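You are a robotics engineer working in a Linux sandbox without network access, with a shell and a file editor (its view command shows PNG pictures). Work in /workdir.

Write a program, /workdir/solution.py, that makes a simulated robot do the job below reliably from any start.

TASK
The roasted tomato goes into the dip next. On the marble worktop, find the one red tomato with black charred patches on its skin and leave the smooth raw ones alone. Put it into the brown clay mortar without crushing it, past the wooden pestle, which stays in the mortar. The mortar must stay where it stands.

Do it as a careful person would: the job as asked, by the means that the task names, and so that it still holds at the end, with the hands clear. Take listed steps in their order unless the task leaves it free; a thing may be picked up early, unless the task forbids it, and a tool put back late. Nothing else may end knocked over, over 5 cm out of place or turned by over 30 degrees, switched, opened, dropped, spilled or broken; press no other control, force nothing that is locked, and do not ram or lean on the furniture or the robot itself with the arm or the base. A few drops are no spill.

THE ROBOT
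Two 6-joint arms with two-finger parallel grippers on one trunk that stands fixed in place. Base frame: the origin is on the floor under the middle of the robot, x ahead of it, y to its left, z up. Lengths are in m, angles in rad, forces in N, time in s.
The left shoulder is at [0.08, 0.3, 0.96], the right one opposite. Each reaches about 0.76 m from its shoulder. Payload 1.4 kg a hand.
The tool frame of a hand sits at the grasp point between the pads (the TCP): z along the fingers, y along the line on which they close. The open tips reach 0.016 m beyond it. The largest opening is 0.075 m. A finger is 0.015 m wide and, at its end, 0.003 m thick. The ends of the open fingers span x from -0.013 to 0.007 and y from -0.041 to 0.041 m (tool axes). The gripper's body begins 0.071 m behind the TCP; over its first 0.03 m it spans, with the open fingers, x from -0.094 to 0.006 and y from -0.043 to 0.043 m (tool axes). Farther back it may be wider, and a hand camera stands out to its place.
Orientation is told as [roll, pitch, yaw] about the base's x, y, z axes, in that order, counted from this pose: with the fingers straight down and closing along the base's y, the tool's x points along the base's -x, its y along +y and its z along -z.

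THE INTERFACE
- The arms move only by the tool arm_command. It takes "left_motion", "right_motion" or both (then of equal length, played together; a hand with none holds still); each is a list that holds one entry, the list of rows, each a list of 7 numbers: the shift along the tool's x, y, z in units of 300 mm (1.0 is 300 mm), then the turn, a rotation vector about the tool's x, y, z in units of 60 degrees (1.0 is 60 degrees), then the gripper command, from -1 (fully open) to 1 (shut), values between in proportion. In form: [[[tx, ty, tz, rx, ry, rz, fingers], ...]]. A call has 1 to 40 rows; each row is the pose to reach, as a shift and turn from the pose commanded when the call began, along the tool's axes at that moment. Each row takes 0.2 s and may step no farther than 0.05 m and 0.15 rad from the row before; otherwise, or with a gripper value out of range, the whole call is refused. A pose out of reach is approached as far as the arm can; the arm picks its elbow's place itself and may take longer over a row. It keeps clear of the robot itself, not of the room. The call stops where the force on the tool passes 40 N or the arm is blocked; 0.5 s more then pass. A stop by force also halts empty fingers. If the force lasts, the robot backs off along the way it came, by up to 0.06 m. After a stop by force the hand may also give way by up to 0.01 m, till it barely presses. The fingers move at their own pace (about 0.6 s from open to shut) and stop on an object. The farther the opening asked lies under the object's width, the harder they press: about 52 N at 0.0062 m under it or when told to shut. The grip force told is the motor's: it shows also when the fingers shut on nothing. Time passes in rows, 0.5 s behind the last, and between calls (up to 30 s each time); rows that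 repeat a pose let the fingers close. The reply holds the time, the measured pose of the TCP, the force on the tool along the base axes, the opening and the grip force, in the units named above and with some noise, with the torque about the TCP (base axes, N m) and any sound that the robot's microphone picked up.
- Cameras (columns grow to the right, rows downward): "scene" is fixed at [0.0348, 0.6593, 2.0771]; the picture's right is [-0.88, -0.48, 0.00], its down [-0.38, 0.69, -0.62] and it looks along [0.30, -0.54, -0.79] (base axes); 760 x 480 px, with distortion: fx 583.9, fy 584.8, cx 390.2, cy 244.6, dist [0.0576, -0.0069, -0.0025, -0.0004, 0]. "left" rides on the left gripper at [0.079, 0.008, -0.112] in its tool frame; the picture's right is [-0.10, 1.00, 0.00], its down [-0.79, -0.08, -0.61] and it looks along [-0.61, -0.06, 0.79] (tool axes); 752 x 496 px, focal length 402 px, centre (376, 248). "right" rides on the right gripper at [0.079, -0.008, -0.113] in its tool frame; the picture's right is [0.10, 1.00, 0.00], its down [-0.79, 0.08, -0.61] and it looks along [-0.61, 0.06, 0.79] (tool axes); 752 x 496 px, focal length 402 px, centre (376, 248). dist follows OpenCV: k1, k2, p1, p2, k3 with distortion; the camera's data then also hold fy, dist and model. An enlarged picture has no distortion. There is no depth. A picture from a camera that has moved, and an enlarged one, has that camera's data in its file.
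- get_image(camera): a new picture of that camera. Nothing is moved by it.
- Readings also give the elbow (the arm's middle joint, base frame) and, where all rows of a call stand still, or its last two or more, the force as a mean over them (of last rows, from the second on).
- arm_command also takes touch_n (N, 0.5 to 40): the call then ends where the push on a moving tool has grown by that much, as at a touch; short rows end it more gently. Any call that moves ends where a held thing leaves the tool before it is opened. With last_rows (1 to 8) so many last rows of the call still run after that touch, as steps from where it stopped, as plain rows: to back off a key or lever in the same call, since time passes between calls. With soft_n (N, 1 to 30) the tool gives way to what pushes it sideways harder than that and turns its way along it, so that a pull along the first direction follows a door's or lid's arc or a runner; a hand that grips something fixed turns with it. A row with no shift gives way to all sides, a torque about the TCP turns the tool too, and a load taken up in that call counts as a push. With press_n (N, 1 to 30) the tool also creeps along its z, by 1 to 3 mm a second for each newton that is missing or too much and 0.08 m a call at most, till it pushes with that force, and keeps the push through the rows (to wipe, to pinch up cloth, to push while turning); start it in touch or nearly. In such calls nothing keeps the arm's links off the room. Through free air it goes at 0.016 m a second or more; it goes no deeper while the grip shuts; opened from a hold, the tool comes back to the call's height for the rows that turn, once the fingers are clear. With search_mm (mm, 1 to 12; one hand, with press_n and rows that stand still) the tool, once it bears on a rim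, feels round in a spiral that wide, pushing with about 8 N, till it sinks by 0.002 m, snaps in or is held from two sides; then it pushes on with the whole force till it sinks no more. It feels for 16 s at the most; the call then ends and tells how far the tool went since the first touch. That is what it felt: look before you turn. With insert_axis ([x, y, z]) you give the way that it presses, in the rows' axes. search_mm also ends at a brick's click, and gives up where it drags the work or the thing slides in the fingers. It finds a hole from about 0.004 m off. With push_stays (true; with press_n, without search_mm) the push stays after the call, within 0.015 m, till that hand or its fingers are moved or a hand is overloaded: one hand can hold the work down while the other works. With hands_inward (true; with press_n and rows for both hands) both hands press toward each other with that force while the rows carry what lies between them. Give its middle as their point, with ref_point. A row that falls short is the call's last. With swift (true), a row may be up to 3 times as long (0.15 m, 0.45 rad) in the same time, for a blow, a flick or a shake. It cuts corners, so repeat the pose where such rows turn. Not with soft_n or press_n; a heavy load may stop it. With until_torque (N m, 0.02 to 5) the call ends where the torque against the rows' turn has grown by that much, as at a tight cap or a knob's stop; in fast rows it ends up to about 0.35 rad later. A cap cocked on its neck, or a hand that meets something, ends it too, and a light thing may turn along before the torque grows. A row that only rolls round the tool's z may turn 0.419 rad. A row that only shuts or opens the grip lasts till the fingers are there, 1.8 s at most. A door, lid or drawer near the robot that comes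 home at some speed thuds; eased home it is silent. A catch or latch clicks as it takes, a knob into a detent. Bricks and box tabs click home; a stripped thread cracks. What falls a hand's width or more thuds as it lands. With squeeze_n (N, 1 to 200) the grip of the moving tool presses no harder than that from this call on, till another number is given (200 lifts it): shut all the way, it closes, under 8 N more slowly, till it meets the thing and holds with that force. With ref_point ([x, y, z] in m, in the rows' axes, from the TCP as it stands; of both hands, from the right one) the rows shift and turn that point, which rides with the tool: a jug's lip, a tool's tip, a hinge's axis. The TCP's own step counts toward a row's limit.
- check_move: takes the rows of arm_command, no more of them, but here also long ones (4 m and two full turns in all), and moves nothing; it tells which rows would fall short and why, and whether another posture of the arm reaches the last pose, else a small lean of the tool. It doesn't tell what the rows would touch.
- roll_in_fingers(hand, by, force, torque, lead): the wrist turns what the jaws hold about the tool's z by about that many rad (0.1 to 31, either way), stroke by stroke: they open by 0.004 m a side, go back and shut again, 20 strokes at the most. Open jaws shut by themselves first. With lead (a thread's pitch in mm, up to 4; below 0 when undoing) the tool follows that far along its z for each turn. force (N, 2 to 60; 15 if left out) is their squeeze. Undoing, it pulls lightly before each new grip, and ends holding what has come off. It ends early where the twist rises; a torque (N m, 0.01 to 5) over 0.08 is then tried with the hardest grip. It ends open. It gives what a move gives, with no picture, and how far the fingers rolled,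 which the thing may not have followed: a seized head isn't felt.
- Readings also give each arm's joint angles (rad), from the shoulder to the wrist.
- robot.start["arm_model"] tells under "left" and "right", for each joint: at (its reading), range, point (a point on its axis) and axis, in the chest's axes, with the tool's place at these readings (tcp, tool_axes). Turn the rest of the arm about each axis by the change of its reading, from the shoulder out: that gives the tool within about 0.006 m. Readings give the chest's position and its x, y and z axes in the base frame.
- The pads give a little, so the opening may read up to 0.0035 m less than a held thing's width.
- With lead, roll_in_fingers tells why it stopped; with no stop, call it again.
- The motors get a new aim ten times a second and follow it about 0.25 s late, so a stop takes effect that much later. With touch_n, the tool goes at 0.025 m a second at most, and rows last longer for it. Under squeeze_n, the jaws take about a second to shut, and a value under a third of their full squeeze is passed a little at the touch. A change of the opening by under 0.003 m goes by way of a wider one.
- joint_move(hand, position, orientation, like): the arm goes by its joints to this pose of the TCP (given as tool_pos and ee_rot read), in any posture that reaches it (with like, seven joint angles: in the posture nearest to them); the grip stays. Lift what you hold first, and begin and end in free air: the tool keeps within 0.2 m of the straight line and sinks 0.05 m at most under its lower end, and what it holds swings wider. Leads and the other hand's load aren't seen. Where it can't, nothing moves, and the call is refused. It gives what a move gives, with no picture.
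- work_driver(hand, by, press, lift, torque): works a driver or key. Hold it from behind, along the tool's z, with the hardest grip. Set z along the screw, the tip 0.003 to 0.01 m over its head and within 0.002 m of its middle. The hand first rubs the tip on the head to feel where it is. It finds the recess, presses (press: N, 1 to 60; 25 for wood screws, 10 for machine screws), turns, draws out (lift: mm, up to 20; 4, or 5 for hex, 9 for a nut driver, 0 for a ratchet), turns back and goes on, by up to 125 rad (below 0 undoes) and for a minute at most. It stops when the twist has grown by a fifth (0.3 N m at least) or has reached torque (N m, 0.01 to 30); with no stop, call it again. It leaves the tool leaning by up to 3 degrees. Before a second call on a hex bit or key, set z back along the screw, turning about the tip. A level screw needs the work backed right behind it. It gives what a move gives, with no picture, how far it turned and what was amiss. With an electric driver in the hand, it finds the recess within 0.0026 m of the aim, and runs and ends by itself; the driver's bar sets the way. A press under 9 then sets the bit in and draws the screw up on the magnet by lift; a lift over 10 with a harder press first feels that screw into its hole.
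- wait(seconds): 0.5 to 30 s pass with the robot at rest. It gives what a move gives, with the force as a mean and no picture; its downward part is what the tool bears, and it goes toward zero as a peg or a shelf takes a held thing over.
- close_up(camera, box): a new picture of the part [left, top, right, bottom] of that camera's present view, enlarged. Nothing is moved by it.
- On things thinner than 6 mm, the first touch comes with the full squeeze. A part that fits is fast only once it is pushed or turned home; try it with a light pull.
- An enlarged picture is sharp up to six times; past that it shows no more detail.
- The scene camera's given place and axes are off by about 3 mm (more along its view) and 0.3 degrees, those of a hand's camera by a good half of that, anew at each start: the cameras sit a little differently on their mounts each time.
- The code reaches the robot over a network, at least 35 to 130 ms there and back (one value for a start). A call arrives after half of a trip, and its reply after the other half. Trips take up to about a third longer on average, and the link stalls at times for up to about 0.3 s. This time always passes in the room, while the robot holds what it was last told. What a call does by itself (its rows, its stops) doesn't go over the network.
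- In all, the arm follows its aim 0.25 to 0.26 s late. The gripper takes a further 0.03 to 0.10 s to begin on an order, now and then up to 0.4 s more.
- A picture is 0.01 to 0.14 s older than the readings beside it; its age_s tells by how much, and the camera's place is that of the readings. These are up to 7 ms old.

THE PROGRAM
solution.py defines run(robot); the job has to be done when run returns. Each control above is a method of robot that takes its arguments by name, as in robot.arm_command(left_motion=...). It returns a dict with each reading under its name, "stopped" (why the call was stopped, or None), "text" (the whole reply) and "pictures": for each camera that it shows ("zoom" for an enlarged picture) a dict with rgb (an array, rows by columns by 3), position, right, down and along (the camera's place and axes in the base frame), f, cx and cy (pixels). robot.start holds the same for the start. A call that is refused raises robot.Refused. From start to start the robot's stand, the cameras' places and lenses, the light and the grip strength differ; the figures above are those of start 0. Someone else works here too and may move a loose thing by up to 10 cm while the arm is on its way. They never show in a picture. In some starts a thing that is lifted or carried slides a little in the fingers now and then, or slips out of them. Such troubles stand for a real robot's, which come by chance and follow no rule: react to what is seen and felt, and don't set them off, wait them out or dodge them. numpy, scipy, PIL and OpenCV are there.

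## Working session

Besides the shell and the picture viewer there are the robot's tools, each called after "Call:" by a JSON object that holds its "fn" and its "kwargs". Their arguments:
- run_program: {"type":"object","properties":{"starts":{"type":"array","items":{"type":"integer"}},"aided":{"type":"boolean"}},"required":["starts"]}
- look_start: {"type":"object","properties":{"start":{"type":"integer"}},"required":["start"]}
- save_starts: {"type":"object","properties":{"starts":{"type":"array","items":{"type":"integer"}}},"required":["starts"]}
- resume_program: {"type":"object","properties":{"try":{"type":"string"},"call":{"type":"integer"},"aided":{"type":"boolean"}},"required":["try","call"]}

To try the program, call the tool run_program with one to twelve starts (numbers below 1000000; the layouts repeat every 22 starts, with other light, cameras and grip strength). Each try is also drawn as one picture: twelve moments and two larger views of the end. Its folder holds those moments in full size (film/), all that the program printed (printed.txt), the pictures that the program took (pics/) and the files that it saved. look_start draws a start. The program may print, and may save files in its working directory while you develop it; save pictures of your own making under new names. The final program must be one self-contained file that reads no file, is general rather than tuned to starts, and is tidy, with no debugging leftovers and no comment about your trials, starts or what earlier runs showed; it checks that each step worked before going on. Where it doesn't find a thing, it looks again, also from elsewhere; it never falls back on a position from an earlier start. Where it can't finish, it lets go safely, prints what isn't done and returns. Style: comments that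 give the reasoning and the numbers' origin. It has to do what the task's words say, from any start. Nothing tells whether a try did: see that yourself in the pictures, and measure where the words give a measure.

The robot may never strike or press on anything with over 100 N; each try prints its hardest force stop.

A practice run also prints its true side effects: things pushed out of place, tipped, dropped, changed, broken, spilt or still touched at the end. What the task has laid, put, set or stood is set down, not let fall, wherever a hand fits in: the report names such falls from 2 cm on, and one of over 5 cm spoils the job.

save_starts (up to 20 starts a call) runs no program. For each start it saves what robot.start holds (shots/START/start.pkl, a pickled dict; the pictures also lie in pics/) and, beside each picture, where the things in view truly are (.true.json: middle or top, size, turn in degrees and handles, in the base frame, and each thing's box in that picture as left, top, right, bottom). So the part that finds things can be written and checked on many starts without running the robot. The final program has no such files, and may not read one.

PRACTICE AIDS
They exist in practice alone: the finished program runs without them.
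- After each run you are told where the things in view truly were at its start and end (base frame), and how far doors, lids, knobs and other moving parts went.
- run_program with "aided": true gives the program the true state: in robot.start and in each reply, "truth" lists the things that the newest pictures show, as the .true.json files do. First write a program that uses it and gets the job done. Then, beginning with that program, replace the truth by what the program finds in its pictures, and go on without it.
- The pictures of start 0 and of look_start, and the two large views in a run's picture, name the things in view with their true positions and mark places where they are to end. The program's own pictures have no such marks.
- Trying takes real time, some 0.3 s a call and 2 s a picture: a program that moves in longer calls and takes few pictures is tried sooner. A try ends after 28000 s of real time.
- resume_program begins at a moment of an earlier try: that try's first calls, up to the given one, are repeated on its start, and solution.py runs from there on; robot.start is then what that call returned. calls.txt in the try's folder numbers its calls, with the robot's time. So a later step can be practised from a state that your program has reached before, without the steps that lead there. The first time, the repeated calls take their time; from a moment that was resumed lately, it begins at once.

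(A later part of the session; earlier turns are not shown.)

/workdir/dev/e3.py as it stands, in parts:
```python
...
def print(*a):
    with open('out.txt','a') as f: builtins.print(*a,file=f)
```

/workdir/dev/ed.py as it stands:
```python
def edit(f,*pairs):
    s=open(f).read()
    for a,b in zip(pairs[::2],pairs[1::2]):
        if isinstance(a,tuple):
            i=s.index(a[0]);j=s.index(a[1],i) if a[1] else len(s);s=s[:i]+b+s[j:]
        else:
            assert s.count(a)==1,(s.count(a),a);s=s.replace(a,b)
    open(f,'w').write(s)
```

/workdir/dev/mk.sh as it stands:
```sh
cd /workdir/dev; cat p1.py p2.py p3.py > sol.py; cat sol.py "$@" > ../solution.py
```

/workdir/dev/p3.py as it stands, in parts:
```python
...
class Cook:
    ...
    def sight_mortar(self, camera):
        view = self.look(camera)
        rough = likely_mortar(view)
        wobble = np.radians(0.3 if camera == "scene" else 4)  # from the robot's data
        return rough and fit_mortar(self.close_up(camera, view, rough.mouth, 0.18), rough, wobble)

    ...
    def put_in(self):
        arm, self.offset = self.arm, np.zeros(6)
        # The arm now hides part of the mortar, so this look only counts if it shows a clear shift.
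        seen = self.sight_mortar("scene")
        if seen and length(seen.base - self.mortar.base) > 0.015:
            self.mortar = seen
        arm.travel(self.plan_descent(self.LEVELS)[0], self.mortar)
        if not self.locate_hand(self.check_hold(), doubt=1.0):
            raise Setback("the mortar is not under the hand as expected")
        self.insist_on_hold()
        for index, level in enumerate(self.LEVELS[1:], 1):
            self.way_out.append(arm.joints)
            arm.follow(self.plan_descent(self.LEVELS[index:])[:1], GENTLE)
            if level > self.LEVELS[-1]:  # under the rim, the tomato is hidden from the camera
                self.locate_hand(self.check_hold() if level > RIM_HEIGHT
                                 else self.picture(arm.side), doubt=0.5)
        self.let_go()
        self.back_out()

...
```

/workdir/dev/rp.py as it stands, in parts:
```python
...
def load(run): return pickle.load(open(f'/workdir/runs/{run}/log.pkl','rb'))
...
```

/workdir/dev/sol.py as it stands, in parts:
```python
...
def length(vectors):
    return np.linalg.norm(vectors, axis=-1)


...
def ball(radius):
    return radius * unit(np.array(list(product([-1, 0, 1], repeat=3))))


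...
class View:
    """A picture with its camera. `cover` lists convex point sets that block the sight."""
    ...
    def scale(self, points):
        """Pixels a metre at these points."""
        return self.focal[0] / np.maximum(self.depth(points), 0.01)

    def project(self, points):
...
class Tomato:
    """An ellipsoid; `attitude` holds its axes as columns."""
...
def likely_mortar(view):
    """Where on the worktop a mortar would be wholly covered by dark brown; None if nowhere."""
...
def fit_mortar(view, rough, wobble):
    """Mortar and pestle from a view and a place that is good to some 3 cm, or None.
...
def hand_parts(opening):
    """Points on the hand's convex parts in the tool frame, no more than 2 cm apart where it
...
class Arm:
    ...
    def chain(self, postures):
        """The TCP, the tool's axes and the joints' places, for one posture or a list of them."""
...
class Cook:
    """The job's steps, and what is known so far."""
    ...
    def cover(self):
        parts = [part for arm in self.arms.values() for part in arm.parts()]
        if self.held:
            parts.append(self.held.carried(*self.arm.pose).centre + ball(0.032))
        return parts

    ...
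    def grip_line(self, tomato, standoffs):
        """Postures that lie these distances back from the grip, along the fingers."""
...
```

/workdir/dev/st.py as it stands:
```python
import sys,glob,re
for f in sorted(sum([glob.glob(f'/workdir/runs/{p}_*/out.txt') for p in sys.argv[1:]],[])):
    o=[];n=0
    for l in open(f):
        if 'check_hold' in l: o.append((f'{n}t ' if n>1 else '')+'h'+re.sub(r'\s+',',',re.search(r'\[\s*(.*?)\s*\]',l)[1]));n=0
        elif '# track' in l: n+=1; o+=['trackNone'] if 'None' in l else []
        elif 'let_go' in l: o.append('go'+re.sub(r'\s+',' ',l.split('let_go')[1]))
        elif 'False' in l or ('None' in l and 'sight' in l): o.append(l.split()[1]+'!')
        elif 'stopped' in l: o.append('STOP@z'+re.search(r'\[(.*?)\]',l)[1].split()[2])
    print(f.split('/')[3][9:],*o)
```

Call:
{"fn": "run_program", "kwargs": {"starts": [312,313,314,315,316,317,318,319,320,321]}}

```text
start 312: the program ran to its end; ended at 57 s after 37 calls; force stops 0; side effects: none; picture: runs/028_start312/film.png
truly, at the start (base frame, m): roasted tomato middle [0.5, 0.009, 0.925], turned -90.0 degrees; clay mortar middle [0.52, -0.25, 0.981], turned -90.0 degrees; spring onion slice middle [0.501, -0.27, 0.951], turned 153.0 degrees; kitchen scale tare button middle [0.634, 0.31, 0.919], slid to -0.0 (shut 0.0, open 0.002); side plate middle [0.5, 0.01, 0.91], turned -90.0 degrees; top drawer middle [0.547, -0.45, 0.779], slid to 0.0 (shut 0.0, open 0.475); wooden pestle middle [0.579, -0.223, 1.058], turned -168.0 degrees; kitchen scale middle [0.72, 0.365, 0.909], turned -90.0 degrees; tongs middle [0.736, 0.235, 0.915], turned 2.0 degrees
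truly, at the end (base frame, m): roasted tomato middle [0.488, -0.268, 0.969], turned -91.0 degrees; clay mortar middle [0.52, -0.25, 0.981], turned -90.0 degrees; roasted shallot piece middle [0.528, -0.283, 0.93], turned -6.0 degrees; wooden pestle middle [0.579, -0.223, 1.058], turned -168.0 degrees; kitchen scale tare button middle [0.634, 0.31, 0.919], slid to -0.0 (shut 0.0, open 0.002); top drawer middle [0.547, -0.45, 0.779], slid to 0.0 (shut 0.0, open 0.475)
truly, parts that move: kitchen scale tare button slides from 0 (shut) to 2 (open) mm: -0 at the start, -0 to -0 on the way, -0 at the end; top drawer slides from 0 (shut) to 475 (open) mm: 0 at the start, 0 to 0 on the way, 0 at the end; second drawer slides from 0 (shut) to 475 (open) mm: 0 at the start, 0 to 0 on the way, 0 at the end
Done: the roasted tomato lies in the mortar, which stands where it stood.

start 313: the program ran to its end; ended at 60 s after 39 calls; force stops 0; side effects: none; picture: runs/028_start313/film.png
truly, at the start (base frame, m): roasted tomato middle [0.5, 0.059, 0.925], turned -90.0 degrees; clay mortar middle [0.52, -0.2, 0.981], turned -90.0 degrees; side plate middle [0.5, 0.06, 0.91], turned -90.0 degrees; top drawer middle [0.547, -0.4, 0.779], slid to 0.0 (shut 0.0, open 0.475); tongs middle [0.736, 0.285, 0.915], turned 2.0 degrees; wooden pestle middle [0.579, -0.173, 1.058], turned -168.0 degrees; spoon middle [0.69, 0.175, 0.909], turned -2.0 degrees
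truly, at the end (base frame, m): roasted tomato middle [0.487, -0.217, 0.972], turned -98.0 degrees; clay mortar middle [0.52, -0.2, 0.981], turned -90.0 degrees; wooden pestle middle [0.579, -0.173, 1.058], turned -167.0 degrees; side plate middle [0.5, 0.06, 0.91], turned -90.0 degrees
truly, parts that move: top drawer slides from 0 (shut) to 475 (open) mm: 0 at the start, 0 to 0 on the way, 0 at the end; kitchen scale tare button slides from 0 (shut) to 2 (open) mm: -0 at the start, -0 to -0 on the way, -0 at the end; second drawer slides from 0 (shut) to 475 (open) mm: 0 at the start, 0 to 0 on the way, 0 at the end
Done: the roasted tomato lies in the mortar, which stands where it stood.

start 314: the program ran to its end; ended at 65 s after 43 calls; force stops 0; side effects: none; picture: runs/028_start314/film.png
truly, at the start (base frame, m): roasted tomato middle [0.55, 0.059, 0.925], turned -90.0 degrees; clay mortar middle [0.57, -0.2, 0.981], turned -90.0 degrees; roasted shallot piece middle [0.535, -0.203, 0.937], turned -31.0 degrees; roasted shallot piece middle [0.523, -0.182, 0.953], turned -108.0 degrees; spring onion slice middle [0.536, -0.186, 0.948], turned -168.0 degrees; roasted shallot piece middle [0.555, -0.225, 0.937], turned -6.0 degrees; spring onion slice middle [0.551, -0.22, 0.951], turned 153.0 degrees; roasted garlic clove middle [0.544, -0.19, 0.939], turned -131.0 degrees; roasted shallot piece middle [0.535, -0.167, 0.951], turned 48.0 degrees; roasted shallot piece middle [0.576, -0.233, 0.931], turned -16.0 degrees; roasted shallot piece middle [0.548, -0.168, 0.944], turned 56.0 degrees; spring onion slice middle [0.578, -0.222, 0.938], turned -105.0 degrees; roasted shallot piece middle [0.596, -0.226, 0.935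], turned -5.0 degrees; top drawer middle [0.597, -0.4, 0.779], slid to 0.0 (shut 0.0, open 0.475); side plate middle [0.55, 0.06, 0.91], turned -90.0 degrees; wooden pestle middle [0.629, -0.173, 1.058], turned -168.0 degrees
truly, at the end (base frame, m): roasted tomato middle [0.538, -0.219, 0.973], turned -105.0 degrees; clay mortar middle [0.57, -0.2, 0.981], turned -90.0 degrees; roasted shallot piece middle [0.523, -0.182, 0.953], turned -107.0 degrees; spring onion slice middle [0.536, -0.186, 0.949], turned -167.0 degrees; roasted garlic clove middle [0.532, -0.185, 0.937], turned -59.0 degrees; roasted shallot piece middle [0.535, -0.167, 0.951], turned 47.0 degrees; roasted shallot piece middle [0.582, -0.241, 0.934], turned 12.0 degrees; roasted shallot piece middle [0.575, -0.233, 0.93], turned -15.0 degrees; spring onion slice middle [0.58, -0.233, 0.937], turned -91.0 degrees; spring onion slice middle [0.578, -0.222, 0.938], turned -105.0 degrees; roasted shallot piece middle [0.548, -0.168, 0.944], turned 56.0 degrees; roasted garlic clove middle [0.58, -0.217, 0.928], turned 43.0 degrees; roasted shallot piece middle [0.596, -0.226, 0.935], turned -5.0 degrees; wooden pestle middle [0.629, -0.173, 1.058], turned -168.0 degrees; top drawer middle [0.597, -0.4, 0.779], slid to 0.0 (shut 0.0, open 0.475); kitchen scale tare button middle [0.684, 0.36, 0.919], slid to -0.0 (shut 0.0, open 0.002)
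truly, parts that move: top drawer slides from 0 (shut) to 475 (open) mm: 0 at the start, 0 to 0 on the way, 0 at the end; kitchen scale tare button slides from 0 (shut) to 2 (open) mm: -0 at the start, -0 to -0 on the way, -0 at the end; left cupboard door turns from 0 (shut) to 108 (open) degrees: 0 at the start, 0 to 0 on the way, 0 at the end
Done: the roasted tomato lies in the mortar, which stands where it stood.

start 315: the program ran to its end; ended at 91 s after 56 calls; force stops 0; side effects: none; picture: runs/028_start315/film.png
truly, at the start (base frame, m): roasted tomato middle [0.5, 0.009, 0.925], turned -90.0 degrees; clay mortar middle [0.52, -0.25, 0.981], turned -90.0 degrees; kitchen scale tare button middle [0.634, 0.31, 0.919], slid to -0.0 (shut 0.0, open 0.002); spring onion slice middle [0.528, -0.272, 0.938], turned -105.0 degrees; roasted shallot piece middle [0.498, -0.218, 0.944], turned 56.0 degrees; roasted shallot piece middle [0.546, -0.276, 0.935], turned -5.0 degrees; side plate middle [0.5, 0.01, 0.91], turned -90.0 degrees; top drawer middle [0.547, -0.45, 0.779], slid to 0.0 (shut 0.0, open 0.475); wooden pestle middle [0.579, -0.223, 1.058], turned -168.0 degrees; kitchen scale middle [0.72, 0.365, 0.909], turned -90.0 degrees; tongs middle [0.736, 0.235, 0.915], turned 2.0 degrees
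truly, at the end (base frame, m): roasted tomato middle [0.486, -0.266, 0.972], turned -106.0 degrees; clay mortar middle [0.52, -0.25, 0.981], turned -90.0 degrees; roasted shallot piece middle [0.485, -0.217, 0.951], turned 47.0 degrees; spring onion slice middle [0.53, -0.283, 0.937], turned -92.0 degrees; spring onion slice middle [0.528, -0.272, 0.938], turned -105.0 degrees; roasted shallot piece middle [0.498, -0.218, 0.944], turned 56.0 degrees; roasted shallot piece middle [0.546, -0.276, 0.935], turned -5.0 degrees; wooden pestle middle [0.579, -0.223, 1.058], turned -167.0 degrees; top drawer middle [0.547, -0.45, 0.779], slid to 0.0 (shut 0.0, open 0.475); kitchen scale tare button middle [0.634, 0.31, 0.919], slid to -0.0 (shut 0.0, open 0.002)
truly, parts that move: kitchen scale tare button slides from 0 (shut) to 2 (open) mm: -0 at the start, -0 to -0 on the way, -0 at the end; top drawer slides from 0 (shut) to 475 (open) mm: 0 at the start, 0 to 0 on the way, 0 at the end; second drawer slides from 0 (shut) to 475 (open) mm: 0 at the start, 0 to 0 on the way, 0 at the end
Setback: stopped in row 11 (right hand): the held thing left the tool; the commanded pose is now the measured one
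Done: the roasted tomato lies in the mortar, which stands where it stood.

start 316: the program ran to its end; ended at 57 s after 37 calls; force stops 0; side effects: none; picture: runs/028_start316/film.png
truly, at the start (base frame, m): roasted tomato middle [0.5, 0.059, 0.925], turned -90.0 degrees; clay mortar middle [0.52, -0.2, 0.981], turned -90.0 degrees; side plate middle [0.5, 0.06, 0.91], turned -90.0 degrees; spring onion slice middle [0.478, -0.22, 0.946], turned -126.0 degrees; roasted shallot piece middle [0.49, -0.234, 0.939], turned -49.0 degrees; spring onion slice middle [0.49, -0.213, 0.945], turned -137.0 degrees; spring onion slice middle [0.478, -0.198, 0.95], turned -135.0 degrees; spring onion slice middle [0.501, -0.22, 0.951], turned 153.0 degrees; roasted shallot piece middle [0.505, -0.225, 0.937], turned -6.0 degrees; roasted shallot piece middle [0.485, -0.203, 0.937], turned -31.0 degrees; top drawer middle [0.547, -0.4, 0.779], slid to 0.0 (shut 0.0, open 0.475); wooden pestle middle [0.579, -0.173, 1.058], turned -168.0 degrees; tongs middle [0.736, 0.285, 0.915], turned 2.0 degrees
truly, at the end (base frame, m): roasted tomato middle [0.487, -0.217, 0.971], turned -100.0 degrees; clay mortar middle [0.52, -0.2, 0.981], turned -90.0 degrees; roasted garlic clove middle [0.474, -0.199, 0.944], turned -108.0 degrees; spring onion slice middle [0.478, -0.196, 0.949], turned -129.0 degrees; roasted shallot piece middle [0.513, -0.238, 0.933], turned -101.0 degrees; roasted shallot piece middle [0.486, -0.202, 0.936], turned -22.0 degrees; spring onion slice middle [0.487, -0.185, 0.949], turned -169.0 degrees; roasted chilli middle [0.51, -0.204, 0.927], turned -8.0 degrees; wooden pestle middle [0.579, -0.173, 1.058], turned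 -167.0 degrees
truly, parts that move: top drawer slides from 0 (shut) to 475 (open) mm: 0 at the start, 0 to 0 on the way, 0 at the end
Done: the roasted tomato lies in the mortar, which stands where it stood.

start 317: the program ran to its end; ended at 61 s after 38 calls; force stops 0; side effects: none; picture: runs/028_start317/film.png
truly, at the start (base frame, m): roasted tomato middle [0.55, 0.059, 0.925], turned -90.0 degrees; clay mortar middle [0.57, -0.2, 0.981], turned -90.0 degrees; top drawer middle [0.597, -0.4, 0.779], slid to 0.0 (shut 0.0, open 0.475); side plate middle [0.55, 0.06, 0.91], turned -90.0 degrees; wooden pestle middle [0.629, -0.173, 1.058], turned -168.0 degrees; kitchen scale tare button middle [0.684, 0.36, 0.919], slid to -0.0 (shut 0.0, open 0.002); second drawer middle [0.597, -0.4, 0.635], slid to 0.0 (shut 0.0, open 0.475); left cupboard door middle [0.399, 0.199, 0.51], turned to 0.0 degrees (shut 0.0, open 108.0)
truly, at the end (base frame, m): roasted tomato middle [0.542, -0.223, 0.971], turned -98.0 degrees; clay mortar middle [0.57, -0.2, 0.981], turned -90.0 degrees; wooden pestle middle [0.629, -0.173, 1.058], turned -168.0 degrees; kitchen scale tare button middle [0.684, 0.36, 0.919], slid to -0.0 (shut 0.0, open 0.002); top drawer middle [0.597, -0.4, 0.779], slid to 0.0 (shut 0.0, open 0.475)
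truly, parts that move: top drawer slides from 0 (shut) to 475 (open) mm: 0 at the start, 0 to 0 on the way, 0 at the end; kitchen scale tare button slides from 0 (shut) to 2 (open) mm: -0 at the start, -0 to -0 on the way, -0 at the end; second drawer slides from 0 (shut) to 475 (open) mm: 0 at the start, 0 to 0 on the way, 0 at the end; left cupboard door turns from 0 (shut) to 108 (open) degrees: 0 at the start, 0 to 0 on the way, 0 at the end
Done: the roasted tomato lies in the mortar, which stands where it stood.

start 318: the program ran to its end; ended at 59 s after 37 calls; force stops 0; side effects: none; picture: runs/028_start318/film.png
truly, at the start (base frame, m): roasted tomato middle [0.5, 0.009, 0.925], turned -90.0 degrees; clay mortar middle [0.52, -0.25, 0.981], turned -90.0 degrees; kitchen scale tare button middle [0.634, 0.31, 0.919], slid to -0.0 (shut 0.0, open 0.002); side plate middle [0.5, 0.01, 0.91], turned -90.0 degrees; top drawer middle [0.547, -0.45, 0.779], slid to 0.0 (shut 0.0, open 0.475); wooden pestle middle [0.579, -0.223, 1.058], turned -168.0 degrees; kitchen scale middle [0.72, 0.365, 0.909], turned -90.0 degrees; tongs middle [0.736, 0.235, 0.915], turned 2.0 degrees
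truly, at the end (base frame, m): roasted tomato middle [0.487, -0.267, 0.971], turned -99.0 degrees; clay mortar middle [0.52, -0.25, 0.981], turned -90.0 degrees; wooden pestle middle [0.579, -0.223, 1.058], turned -167.0 degrees; kitchen scale tare button middle [0.634, 0.31, 0.919], slid to -0.0 (shut 0.0, open 0.002); top drawer middle [0.547, -0.45, 0.779], slid to 0.0 (shut 0.0, open 0.475)
truly, parts that move: kitchen scale tare button slides from 0 (shut) to 2 (open) mm: -0 at the start, -0 to -0 on the way, -0 at the end; top drawer slides from 0 (shut) to 475 (open) mm: 0 at the start, 0 to 0 on the way, 0 at the end; second drawer slides from 0 (shut) to 475 (open) mm: 0 at the start, 0 to 0 on the way, 0 at the end
Done: the roasted tomato lies in the mortar, which stands where it stood.

start 319: the program ran to its end; ended at 60 s after 39 calls; force stops 0; side effects: none; picture: runs/028_start319/film.png
truly, at the start (base frame, m): roasted tomato middle [0.5, 0.059, 0.925], turned -90.0 degrees; clay mortar middle [0.52, -0.2, 0.981], turned -90.0 degrees; side plate middle [0.5, 0.06, 0.91], turned -90.0 degrees; kitchen scale tare button middle [0.634, 0.36, 0.919], slid to -0.0 (shut 0.0, open 0.002); top drawer middle [0.547, -0.4, 0.779], slid to 0.0 (shut 0.0, open 0.475); wooden pestle middle [0.579, -0.173, 1.058], turned -168.0 degrees; tongs middle [0.736, 0.285, 0.915], turned 2.0 degrees; kitchen scale middle [0.72, 0.415, 0.909], turned -90.0 degrees
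truly, at the end (base frame, m): roasted tomato middle [0.487, -0.217, 0.971], turned -101.0 degrees; clay mortar middle [0.52, -0.2, 0.981], turned -90.0 degrees; roasted shallot piece middle [0.498, -0.168, 0.944], turned 56.0 degrees; wooden pestle middle [0.579, -0.173, 1.058], turned -167.0 degrees; top drawer middle [0.547, -0.4, 0.779], slid to 0.0 (shut 0.0, open 0.475); kitchen scale tare button middle [0.634, 0.36, 0.919], slid to -0.0 (shut 0.0, open 0.002); side plate middle [0.5, 0.06, 0.91], turned -90.0 degrees
truly, parts that move: kitchen scale tare button slides from 0 (shut) to 2 (open) mm: -0 at the start, -0 to -0 on the way, -0 at the end; top drawer slides from 0 (shut) to 475 (open) mm: 0 at the start, 0 to 0 on the way, 0 at the end; second drawer slides from 0 (shut) to 475 (open) mm: 0 at the start, 0 to 0 on the way, 0 at the end
Done: the roasted tomato lies in the mortar, which stands where it stood.

start 320: the program ran to its end; ended at 57 s after 36 calls; force stops 0; side effects: none; picture: runs/028_start320/film.png
truly, at the start (base frame, m): roasted tomato middle [0.5, 0.009, 0.925], turned -90.0 degrees; clay mortar middle [0.52, -0.25, 0.981], turned -90.0 degrees; kitchen scale tare button middle [0.634, 0.31, 0.919], slid to -0.0 (shut 0.0, open 0.002); side plate middle [0.5, 0.01, 0.91], turned -90.0 degrees; top drawer middle [0.547, -0.45, 0.779], slid to 0.0 (shut 0.0, open 0.475); wooden pestle middle [0.579, -0.223, 1.058], turned -168.0 degrees; kitchen scale middle [0.72, 0.365, 0.909], turned -90.0 degrees; tongs middle [0.736, 0.235, 0.915], turned 2.0 degrees
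truly, at the end (base frame, m): roasted tomato middle [0.486, -0.267, 0.972], turned -98.0 degrees; clay mortar middle [0.52, -0.25, 0.981], turned -90.0 degrees; spring onion slice middle [0.53, -0.283, 0.937], turned -90.0 degrees; wooden pestle middle [0.579, -0.223, 1.058], turned -167.0 degrees; top drawer middle [0.547, -0.45, 0.779], slid to 0.0 (shut 0.0, open 0.475); kitchen scale tare button middle [0.634, 0.31, 0.919], slid to -0.0 (shut 0.0, open 0.002)
truly, parts that move: kitchen scale tare button slides from 0 (shut) to 2 (open) mm: -0 at the start, -0 to -0 on the way, -0 at the end; top drawer slides from 0 (shut) to 475 (open) mm: 0 at the start, 0 to 0 on the way, 0 at the end; second drawer slides from 0 (shut) to 475 (open) mm: 0 at the start, 0 to 0 on the way, 0 at the end
Done: the roasted tomato lies in the mortar, which stands where it stood.

start 321: the program ran to its end; ended at 56 s after 37 calls; force stops 0; side effects: none; picture: runs/028_start321/film.png
truly, at the start (base frame, m): roasted tomato middle [0.5, 0.059, 0.925], turned -90.0 degrees; clay mortar middle [0.52, -0.2, 0.981], turned -90.0 degrees; side plate middle [0.5, 0.06, 0.91], turned -90.0 degrees; kitchen scale tare button middle [0.634, 0.36, 0.919], slid to -0.0 (shut 0.0, open 0.002); top drawer middle [0.547, -0.4, 0.779], slid to 0.0 (shut 0.0, open 0.475); tongs middle [0.736, 0.285, 0.915], turned 2.0 degrees; wooden pestle middle [0.579, -0.173, 1.058], turned -168.0 degrees; kitchen scale middle [0.72, 0.415, 0.909], turned -90.0 degrees
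truly, at the end (base frame, m): roasted tomato middle [0.486, -0.216, 0.972], turned -104.0 degrees; clay mortar middle [0.52, -0.2, 0.981], turned -90.0 degrees; wooden pestle middle [0.579, -0.173, 1.058], turned -167.0 degrees; kitchen scale tare button middle [0.634, 0.36, 0.919], slid to -0.0 (shut 0.0, open 0.002); top drawer middle [0.547, -0.4, 0.779], slid to 0.0 (shut 0.0, open 0.475); side plate middle [0.5, 0.06, 0.91], turned -90.0 degrees
truly, parts that move: kitchen scale tare button slides from 0 (shut) to 2 (open) mm: -0 at the start, -0 to -0 on the way, -0 at the end; top drawer slides from 0 (shut) to 475 (open) mm: 0 at the start, 0 to 0 on the way, 0 at the end; second drawer slides from 0 (shut) to 475 (open) mm: 0 at the start, 0 to 0 on the way, 0 at the end
Done: the roasted tomato lies in the mortar, which stands where it stood.
```

```bash
cd /workdir/dev; python st.py 028; for d in ../runs/028_*; do echo $d; grep sight_mortar $d/out.txt; done; cat ../runs/028_start315/out.txt | sed -n 14,75p
```

```text
312 6t h-3.1,3.6,3.6 h-3.5,3.3,4.5 h-4.,3.1,5.2 h-4.5,3.,5.6 go [-32.4 -14.1 76.9] [3.6 8.1 4.4 2.7] 
313 7t h-2.1,-0.,4.3 h-2.3,-1.2,4.6 h-2.7,-0.9,5. h-3.3,-0.5,5.7 go [-27.4 -20.1 77.3] [ 5.8 6. 5.8 -1.7] 
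314 8t h-2.4,-0.1,3.1 h-1.9,-0.5,3.4 h-2.5,-0.3,3.1 h-2.2,-0.3,3.7 go [-25.6 -19.4 82.7] [ 5.4 13. 9.3 1.4] 
315 7t h-1.7,-0.9,3.4 STOP@z992.9 6t h-3.,-0.7,2.1 h-2.8,-1.3,2.7 h-3.8,-1.5,2.5 h-3.9,-0.5,4.2 go [-30. -14.8 73.6] [ 3.7 4.6 5. -1.2] 
316 6t h-3.6,1.9,2. h-3.5,1.3,2.4 h-4.5,0.3,2.4 h-4.1,1.2,3.7 go [-29.5 -16.8 75.4] [2.6 7.4 5.2 2.4] 
317 6t h-3.4,-2.4,2.9 h-4.1,-3.3,5. sight_mortar! h-4.4,-3.,5.2 h-4.5,-2.1,6.3 go [-20.5 -21.4 79.1] [ 5.8 10.4 10.4 0.3] 
318 6t h-3.3,1.4,2.5 h-3.4,0.6,2.9 h-2.8,0.6,3.4 h-2.9,0.1,4.4 go [-29. -17.5 76.2] [4.5 6.3 5.5 0.3] 
319 7t h-3.6,2.1,2.3 h-3.2,1.1,2.8 h-3.4,1.9,2.4 h-3.7,2.,3.1 go [-31.4 -18.3 77.4] [2.4 7.9 3.6 2.3] 
320 6t h-5.6,0.2,1.9 h-5.7,-0.1,2.5 sight_mortar! h-6.1,-0.3,3.3 h-6.4,-0.,3.8 go [-28.4 -16.2 77.2] [3.4 7. 7. 2.5] 
321 6t h-4.6,0.1,1.6 h-4.5,-0.6,2.5 h-4.4,-0.4,2.8 h-4.,-0.3,4.1 go [-30.7 -17.8 78.1] [4. 8.1 4.6 1.5] 
../runs/028_start312
   # sight_mortar (array([ 508.2, -259.4,  900. ]), 25, array([1.8, 2.9, 0. ])) 1.3s
   # sight_mortar (array([ 509.3, -262.3,  900. ]), 25, array([1.4, 2.5, 0. ])) 1.4s
   # sight_mortar (array([ 508.4, -259.7,  900. ]), 24, array([1.8, 2.8, 0. ])) 1.3s
../runs/028_start313
   # sight_mortar (array([ 522.7, -191.7,  900. ]), 25, array([-3.9, -0.8,  0. ])) 1.3s
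   # sight_mortar (array([ 522.6, -192.1,  900. ]), 25, array([-4. , -0.7,  0. ])) 1.3s
   # sight_mortar (array([ 522.7, -191.7,  900. ]), 25, array([-3.8, -0.8,  0. ])) 1.0s
../runs/028_start314
   # sight_mortar (array([ 573.1, -201.4,  900. ]), 24, array([-3.4,  6.7,  0. ])) 1.1s
   # sight_mortar (array([ 573.3, -201.5,  900. ]), 24, array([-3.3,  6.6,  0. ])) 1.3s
   # sight_mortar (array([ 573.4, -201.4,  900. ]), 24, array([-3.2,  6.6,  0. ])) 1.3s
../runs/028_start315
   # sight_mortar (array([ 521.5, -251. ,  900. ]), 24, array([-2.6,  7.7,  0. ])) 1.3s
   # sight_mortar (array([ 521.6, -250.9,  900. ]), 24, array([-2.6,  7.8,  0. ])) 1.2s
   # sight_mortar (array([ 522.1, -250.8,  900. ]), 24, array([-2.5,  7.7,  0. ])) 1.4s
   # sight_mortar (array([ 521.8, -250.8,  900. ]), 24, array([-2.7,  7.6,  0. ])) 1.0s
../runs/028_start316
   # sight_mortar (array([ 513.7, -198.8,  900. ]), 26, array([1.8, 1.5, 0. ])) 1.3s
   # sight_mortar (array([ 515.9, -201.2,  900. ]), 25, array([1.7, 2.2, 0. ])) 1.0s
   # sight_mortar (array([ 514.3, -197. ,  900. ]), 26, array([1.9, 1.5, 0. ])) 1.3s
../runs/028_start317
   # sight_mortar (array([ 572.8, -194.4,  900. ]), 25, array([2. , 2.7, 0. ])) 1.3s
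   # sight_mortar None 0.2s
   # sight_mortar (array([ 573. , -194.8,  900. ]), 25, array([1.8, 2.7, 0. ])) 1.3s
../runs/028_start318
   # sight_mortar (array([ 519.1, -242.5,  900. ]), 25, array([-3. ,  7.3,  0. ])) 1.4s
   # sight_mortar (array([ 518.8, -242.5,  900. ]), 25, array([-3.1,  7.3,  0. ])) 1.3s
   # sight_mortar (array([ 519. , -242.5,  900. ]), 25, array([-3.2,  7.2,  0. ])) 1.3s
../runs/028_start319
   # sight_mortar (array([ 523.5, -200.6,  900. ]), 25, array([-4.5,  5.7,  0. ])) 1.4s
   # sight_mortar (array([ 523.6, -200.2,  900. ]), 25, array([-4.6,  5.7,  0. ])) 1.3s
   # sight_mortar (array([ 523.2, -201. ,  900. ]), 25, array([-4.4,  5.6,  0. ])) 1.3s
../runs/028_start320
   # sight_mortar (array([ 507.9, -246.1,  900. ]), 25, array([2.1, 3.4, 0. ])) 1.1s
   # sight_mortar None 0.2s
   # sight_mortar (array([ 507.1, -245.8,  900. ]), 24, array([2. , 3.3, 0. ])) 1.4s
../runs/028_start321
   # sight_mortar (array([ 520.8, -201.8,  900. ]), 25, array([-4.7,  5.7,  0. ])) 1.3s
   # sight_mortar (array([ 520.8, -201.2,  900. ]), 25, array([-4.7,  5.7,  0. ])) 1.4s
   # sight_mortar (array([ 520.8, -202. ,  900. ]), 25, array([-4.8,  5.6,  0. ])) 1.3s
10 get_image {'camera': 'right'}
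   # track (array([501. ,  21.2, 932.8]), [0.77, 0.14])
11 arm_command right 6 t 16.4 [494.9  15.1 945.6] [  0. -25.  36.] F [0. 1. 1.] 0.0751 
12 get_image {'camera': 'right'}
   # track (array([498.7,  21.1, 931.4]), [0.82, 0.12])
13 arm_command right 1 t 17.8 [496.7  16.4 934.6] [  0. -25.  36.] F [-5. -4. -1.] 0.0751 
14 get_image {'camera': 'right'}
   # track (array([498. ,  20.9, 931.1]), [0.84, 0.11])
15 arm_command right 1 t 19.1 [496.9  17.8 931.4] [  0. -26.  36.] F [7. 4. 4.] 0.0748 
16 get_image {'camera': 'right'}
   # track (array([494.9,  18.3, 933.8]), [0.85, 0.1])
17 arm_command right 7 t 23.0 [495.9  18.1 933.8] [  0. -26.  36.] F [4. 3. 3.] 0.05 
18 get_image {'camera': 'right'}
   # track (array([498.9,  19.2, 931.5]), [0.86, 0.11])
   # check_hold [-1.7 -0.9  3.4] 0.1s
19 arm_command right 13 t 25.9 [469.6  -1.4 992.9] [  0. -25.  36.] F [-10.  -7.  -5.] 0.0351 stopped in row 11 (right hand): the held thing left the tool; the commanded pose is now the measured one
20 arm_command right 5 t 28.1 [ 461.    -6.  1021.2] [  0. -25.  36.] F [-4. -4. -4.] 0.0 
21 arm_command right 26 t 34.1 [ 287.3 -408.1 1082.5] [ -1. -71. -25.] F [ 1. -2.  3.] 0.0748 
22 get_image {'camera': 'scene'}
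23 close_up {'camera': 'scene', 'box': [386, 122, 593, 328]}
   # sight_mortar (array([ 521.6, -250.9,  900. ]), 24, array([-2.6,  7.8,  0. ])) 1.2s
24 get_image {'camera': 'scene'}
25 close_up {'camera': 'scene', 'box': [329, 165, 415, 251]}
   # track (array([488.1,  -2.1, 927.8]), [0.68, 0.19])
   # sight_tomato [491.5   1.2 922. ] 0.3s
26 arm_command right 25 t 42.3 [ 454.1  -23.8 1013.5] [  0. -26.  35.] F [-2. -2.  0.] 0.0748 
27 get_image {'camera': 'right'}
   # track (array([491.6,  10.8, 932.8]), [0.75, 0.15])
28 arm_command right 6 t 44.5 [471.4  -5.3 980.6] [ -0. -26.  36.] F [-6. -4. -3.] 0.0748 
29 get_image {'camera': 'right'}
   # track (array([488.6,  11.3, 931.9]), [0.76, 0.15])
30 arm_command right 6 t 46.8 [482.4   5.6 939.6] [ -0. -26.  36.] F [-9. -7. -3.] 0.0748 
31 get_image {'camera': 'right'}
   # track (array([485.7,  10.8, 930.9]), [0.81, 0.12])
32 arm_command right 2 t 48.4 [483.7   8.9 930.6] [  0. -26.  36.] F [4. 3. 6.] 0.0748 
33 get_image {'camera': 'right'}
   # track (array([485.1,  11.1, 930.3]), [0.83, 0.11])
34 arm_command right 7 t 52.6 [482.9  10.9 930. ] [  1. -26.  36.] F [-4. -4. -0.] 0.0494 
35 get_image {'camera': 'right'}
   # track (array([486.3,  12.5, 929.4]), [0.85, 0.11])
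   # check_hold [-3.  -0.7  2.1] 0.3s
36 arm_command right 14 t 56.5 [ 447.7  -16.  1011.3] [  0. -24.  36.] F [ 1.  0. -2.] 0.0494 
37 get_image {'camera': 'right'}
   # track (array([ 451.4,  -14.8, 1010. ]), [0.84, 0.11])
   # check_hold [-2.8 -1.3  2.7] 0.1s
38 get_image {'camera': 'scene'}
39 close_up {'camera': 'scene', 'box': [386, 122, 593, 328]}
   # sight_mortar (array([ 522.1, -250.8,  900. ]), 24, array([-2.5,  7.7,  0. ])) 1.4s
   # plan_descent ('now', array([-70.2, 236. , 110. ]), array([ 81.9, 164. , 123.5, 188.3]), 'next', array([-24.1, -15.3, 220. ]), array([64.2, 77.2, 62.8, 64.4])) 0.3s
40 arm_command right 16 t 62.9 [ 492.4 -264.7 1118. ] [ -3. -32.  26.] F [-6.  1. -5.] 0.0494 
41 get_image {'camera': 'right'}
   # track (array([ 497.1, -264.2, 1118. ]), [0.83, 0.13])
   # check_hold [-3.8 -1.5  2.5] 0.3s
   # locate_hand (np.True_, array([-0.9, -0.3, -5.3]), array([-0.1,  2.3,  0.1]), 21, array([-2.7,  7.6,  0. ])) 0.2s
   # plan_descent ('now', array([-25.4, -13.6, 212.5]), array([58.4, 74.9, 57.4, 60.8]), 'next', array([-24.5, -14.3, 165. ]), array([36.1, 49.5, 36.5, 35.9])) 0.1s
42 arm_command right 7 t 65.6 [ 492.1 -264.9 1066.5] [ -3. -23.  23.] F [ 4. -1.  4.] 0.0494 
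43 get_image {'camera': 'right'}
   # track (array([ 497.2, -263.5, 1064.1]), [0.85, 0.11])
   # check_hold [-3.9 -0.5  4.2] 0.1s
   # locate_hand (np.True_, array([-0.9, -2. , -2.8]), array([-0.2,  3.3,  0. ]), 22, array([-2.8,  7.6,  0. ])) 0.2s
   # plan_descent ('now', array([-25.5, -14.7, 161.1]), array([33.6, 49.7, 34.9, 34.8]), 'next', array([-25.6, -13.4, 125. ]), array([21.5, 25.5, 26.2, 16.4])) 0.1s
44 arm_command right 5 t 67.9 [ 491.2 -262.4 1026.8] [ -3. -17.  23.] F [ 2. -1.  1.] 0.0494 
```

View /workdir/runs/028_start315/film.png

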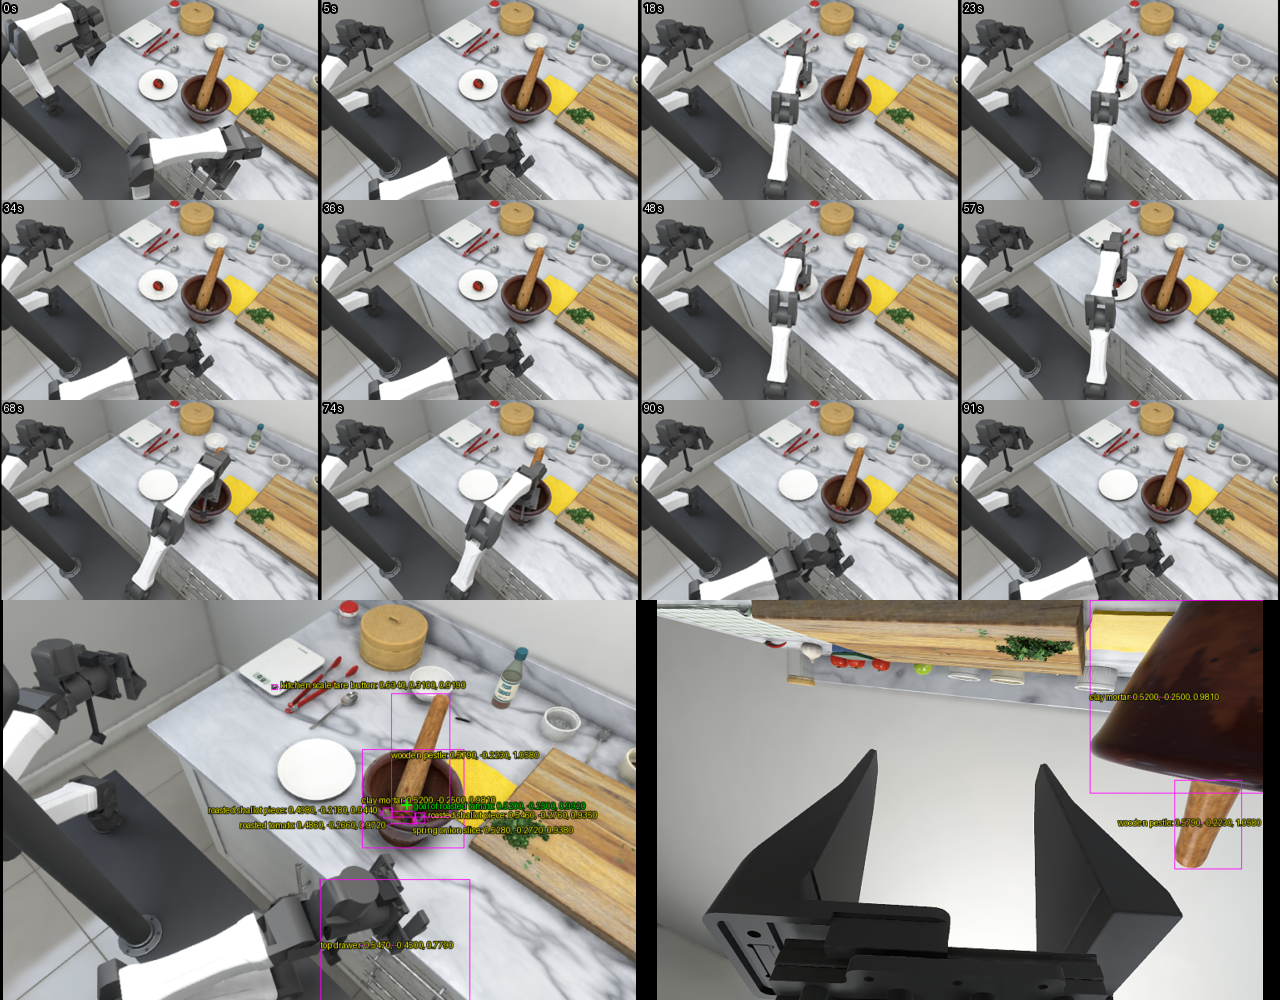

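```bash
cd /workdir/dev; cat > t20.py <<'E'
import pickle,glob,sys,numpy as np,cv2
from multiprocessing import Pool
import sol as S
class R: pass
def one(f):
    st=pickle.load(open(f,'rb'));r=R();r.start=st
    c=S.Cook(r);pic=st['pictures']['scene']
    cov=c.cover();v=S.View(pic,cov,0.003);rough=S.likely_mortar(v)
    def zoom(pic,v,centre,cov):
        m,h=v.project(centre),0.18*v.scale(centre);a,b=np.clip([m-h,m+h],0,v.size).astype(int);k=480/max(b-a)
        p=dict(pic);p['rgb']=cv2.resize(np.ascontiguousarray(pic['rgb'][a[1]:b[1],a[0]:b[0]]),None,fx=k,fy=k,interpolation=cv2.INTER_CUBIC)
        p['f']=pic['f']*k;p['fy']=pic.get('fy',pic['f'])*k;p['cx']=(pic['cx']-a[0]+.5)*k-.5;p['cy']=(pic['cy']-a[1]+.5)*k-.5
        return S.View(p,cov,0.003)
    m0=rough and S.fit_mortar(zoom(pic,v,rough.mouth,cov),rough,0.005)
    if not m0: return f,None
    c.mortar=m0;arm=c.arm;out=[];rng=np.random.default_rng(1)
    for k in range(4):
        t=S.Tomato(m0.base+[-0.02,0.26,0.022]+np.append(rng.normal(0,0.025,2),0))
        try: q=c.grip_line(t,(S.FAR,))[0]
        except S.Setback: continue
        p,A,pl=arm.chain(q)
        parts=[p+x@A.T for x in S.hand_parts(0.05)]+[np.vstack([e+S.ball(S.LINK_RADIUS) for e in l]) for l in zip(pl,pl[1:])]
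        body=[p+x@A.T for x in S.hand_parts(0.05)]+[np.vstack([e+S.ball(0.038) for e in l]) for l in zip(pl,pl[1:])]
        d=rng.normal(0,0.006,3)
        p2=dict(pic);img=np.array(pic['rgb']).copy();img[S.View(pic,[b+d for b in body]).free==0]=55;p2['rgb']=img
        v2=S.View(p2,cov+parts,0.003);rough=S.likely_mortar(v2)
        m=rough and S.fit_mortar(zoom(p2,v2,rough.mouth,cov+parts),rough,0.005)
        out.append(round(1e3*S.length(m.base-m0.base)) if m else None)
    return f,out
if __name__=='__main__':
    fs=sorted(glob.glob('/workdir/shots/*/start.pkl'))
    res=Pool(8).map(one,fs);allv=[x for f,o in res if o for x in o]
    print(len(fs),'starts;',sum(o is None for f,o in res),'no base fit;',len(allv),'cases; none',sum(x is None for x in allv),'; sorted tail',sorted(x for x in allv if x is not None)[-15:])
    print([(f.split('/')[3],o) for f,o in res if o and any(x and x>10 for x in o)])
E
nproc; OMP_NUM_THREADS=1 timeout 560 python t20.py
```

```text
2
100 starts; 0 no base fit; 400 cases; none 62 ; sorted tail [5, 5, 5, 5, 5, 6, 8, 8, 10, 10, 10, 11, 11, 18, 18]
[('258', [18, None, 18, None]), ('32', [10, 11, 10, 11])]
```

```bash
cd /workdir/dev; python - <<'E'
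from ed import edit
edit('p3.py',
"""        # The arm now hides part of the mortar, so this look only counts if it shows a clear shift.
        seen = self.sight_mortar("scene")
        if seen and length(seen.base - self.mortar.base) > 0.015:
""","""        # Someone may have moved the mortar. The arm now hides part of it, which can put the fit
        # 2 cm off, so only a larger shift counts; the hand's camera takes up a smaller one.
        seen = self.sight_mortar("scene")
        if seen and length(seen.base - self.mortar.base) > 0.025:
""")
E
sh mk.sh; cd ..; awk 'length>100' solution.py; python -m py_compile solution.py; grep -n -i "open(\|pickle\|truth\|_note\|trial\|debug\|start [0-9]" solution.py; wc -l solution.py; md5sum solution.py; tail -22 solution.py
```

```text
211:            trials = guess + np.vstack([0 * spread, np.diag(0.01 * spread)])
212:            misses = np.array([((pixels_at(trial) - edges.pixels) * edges.outward).sum(1)[found]
213:                               for trial in trials])
1082 solution.py
505853c43d6b50a2027ab193477b7be2  solution.py
        except (Setback, self.robot.Refused) as trouble:
            print(f"Setback: {trouble}")
            return False
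        return True


def run(robot):
    cook = Cook(robot)
    for arm in cook.arms.values():
        cook.succeeds(arm.fold_at_start)
    inside = any(cook.succeeds(cook.attempt) for _ in range(ATTEMPTS))
    for step in (cook.back_out, cook.put_back, cook.stand_back):
        cook.succeeds(step)
    if cook.held and cook.arm.opening > LEAST_HOLD:
        print("Not done: the roasted tomato is still held; there was no safe way to set it down.")
    elif not inside:
        print("Not done: the roasted tomato has not been seen lying in the mortar.")
    elif cook.succeeds(cook.check_mortar):
        print("Done: the roasted tomato lies in the mortar, which stands where it stood.")
    else:
        print("The roasted tomato lies in the mortar; not confirmed: the mortar is as it was.")
    cook.succeeds(cook.stand_back)
```

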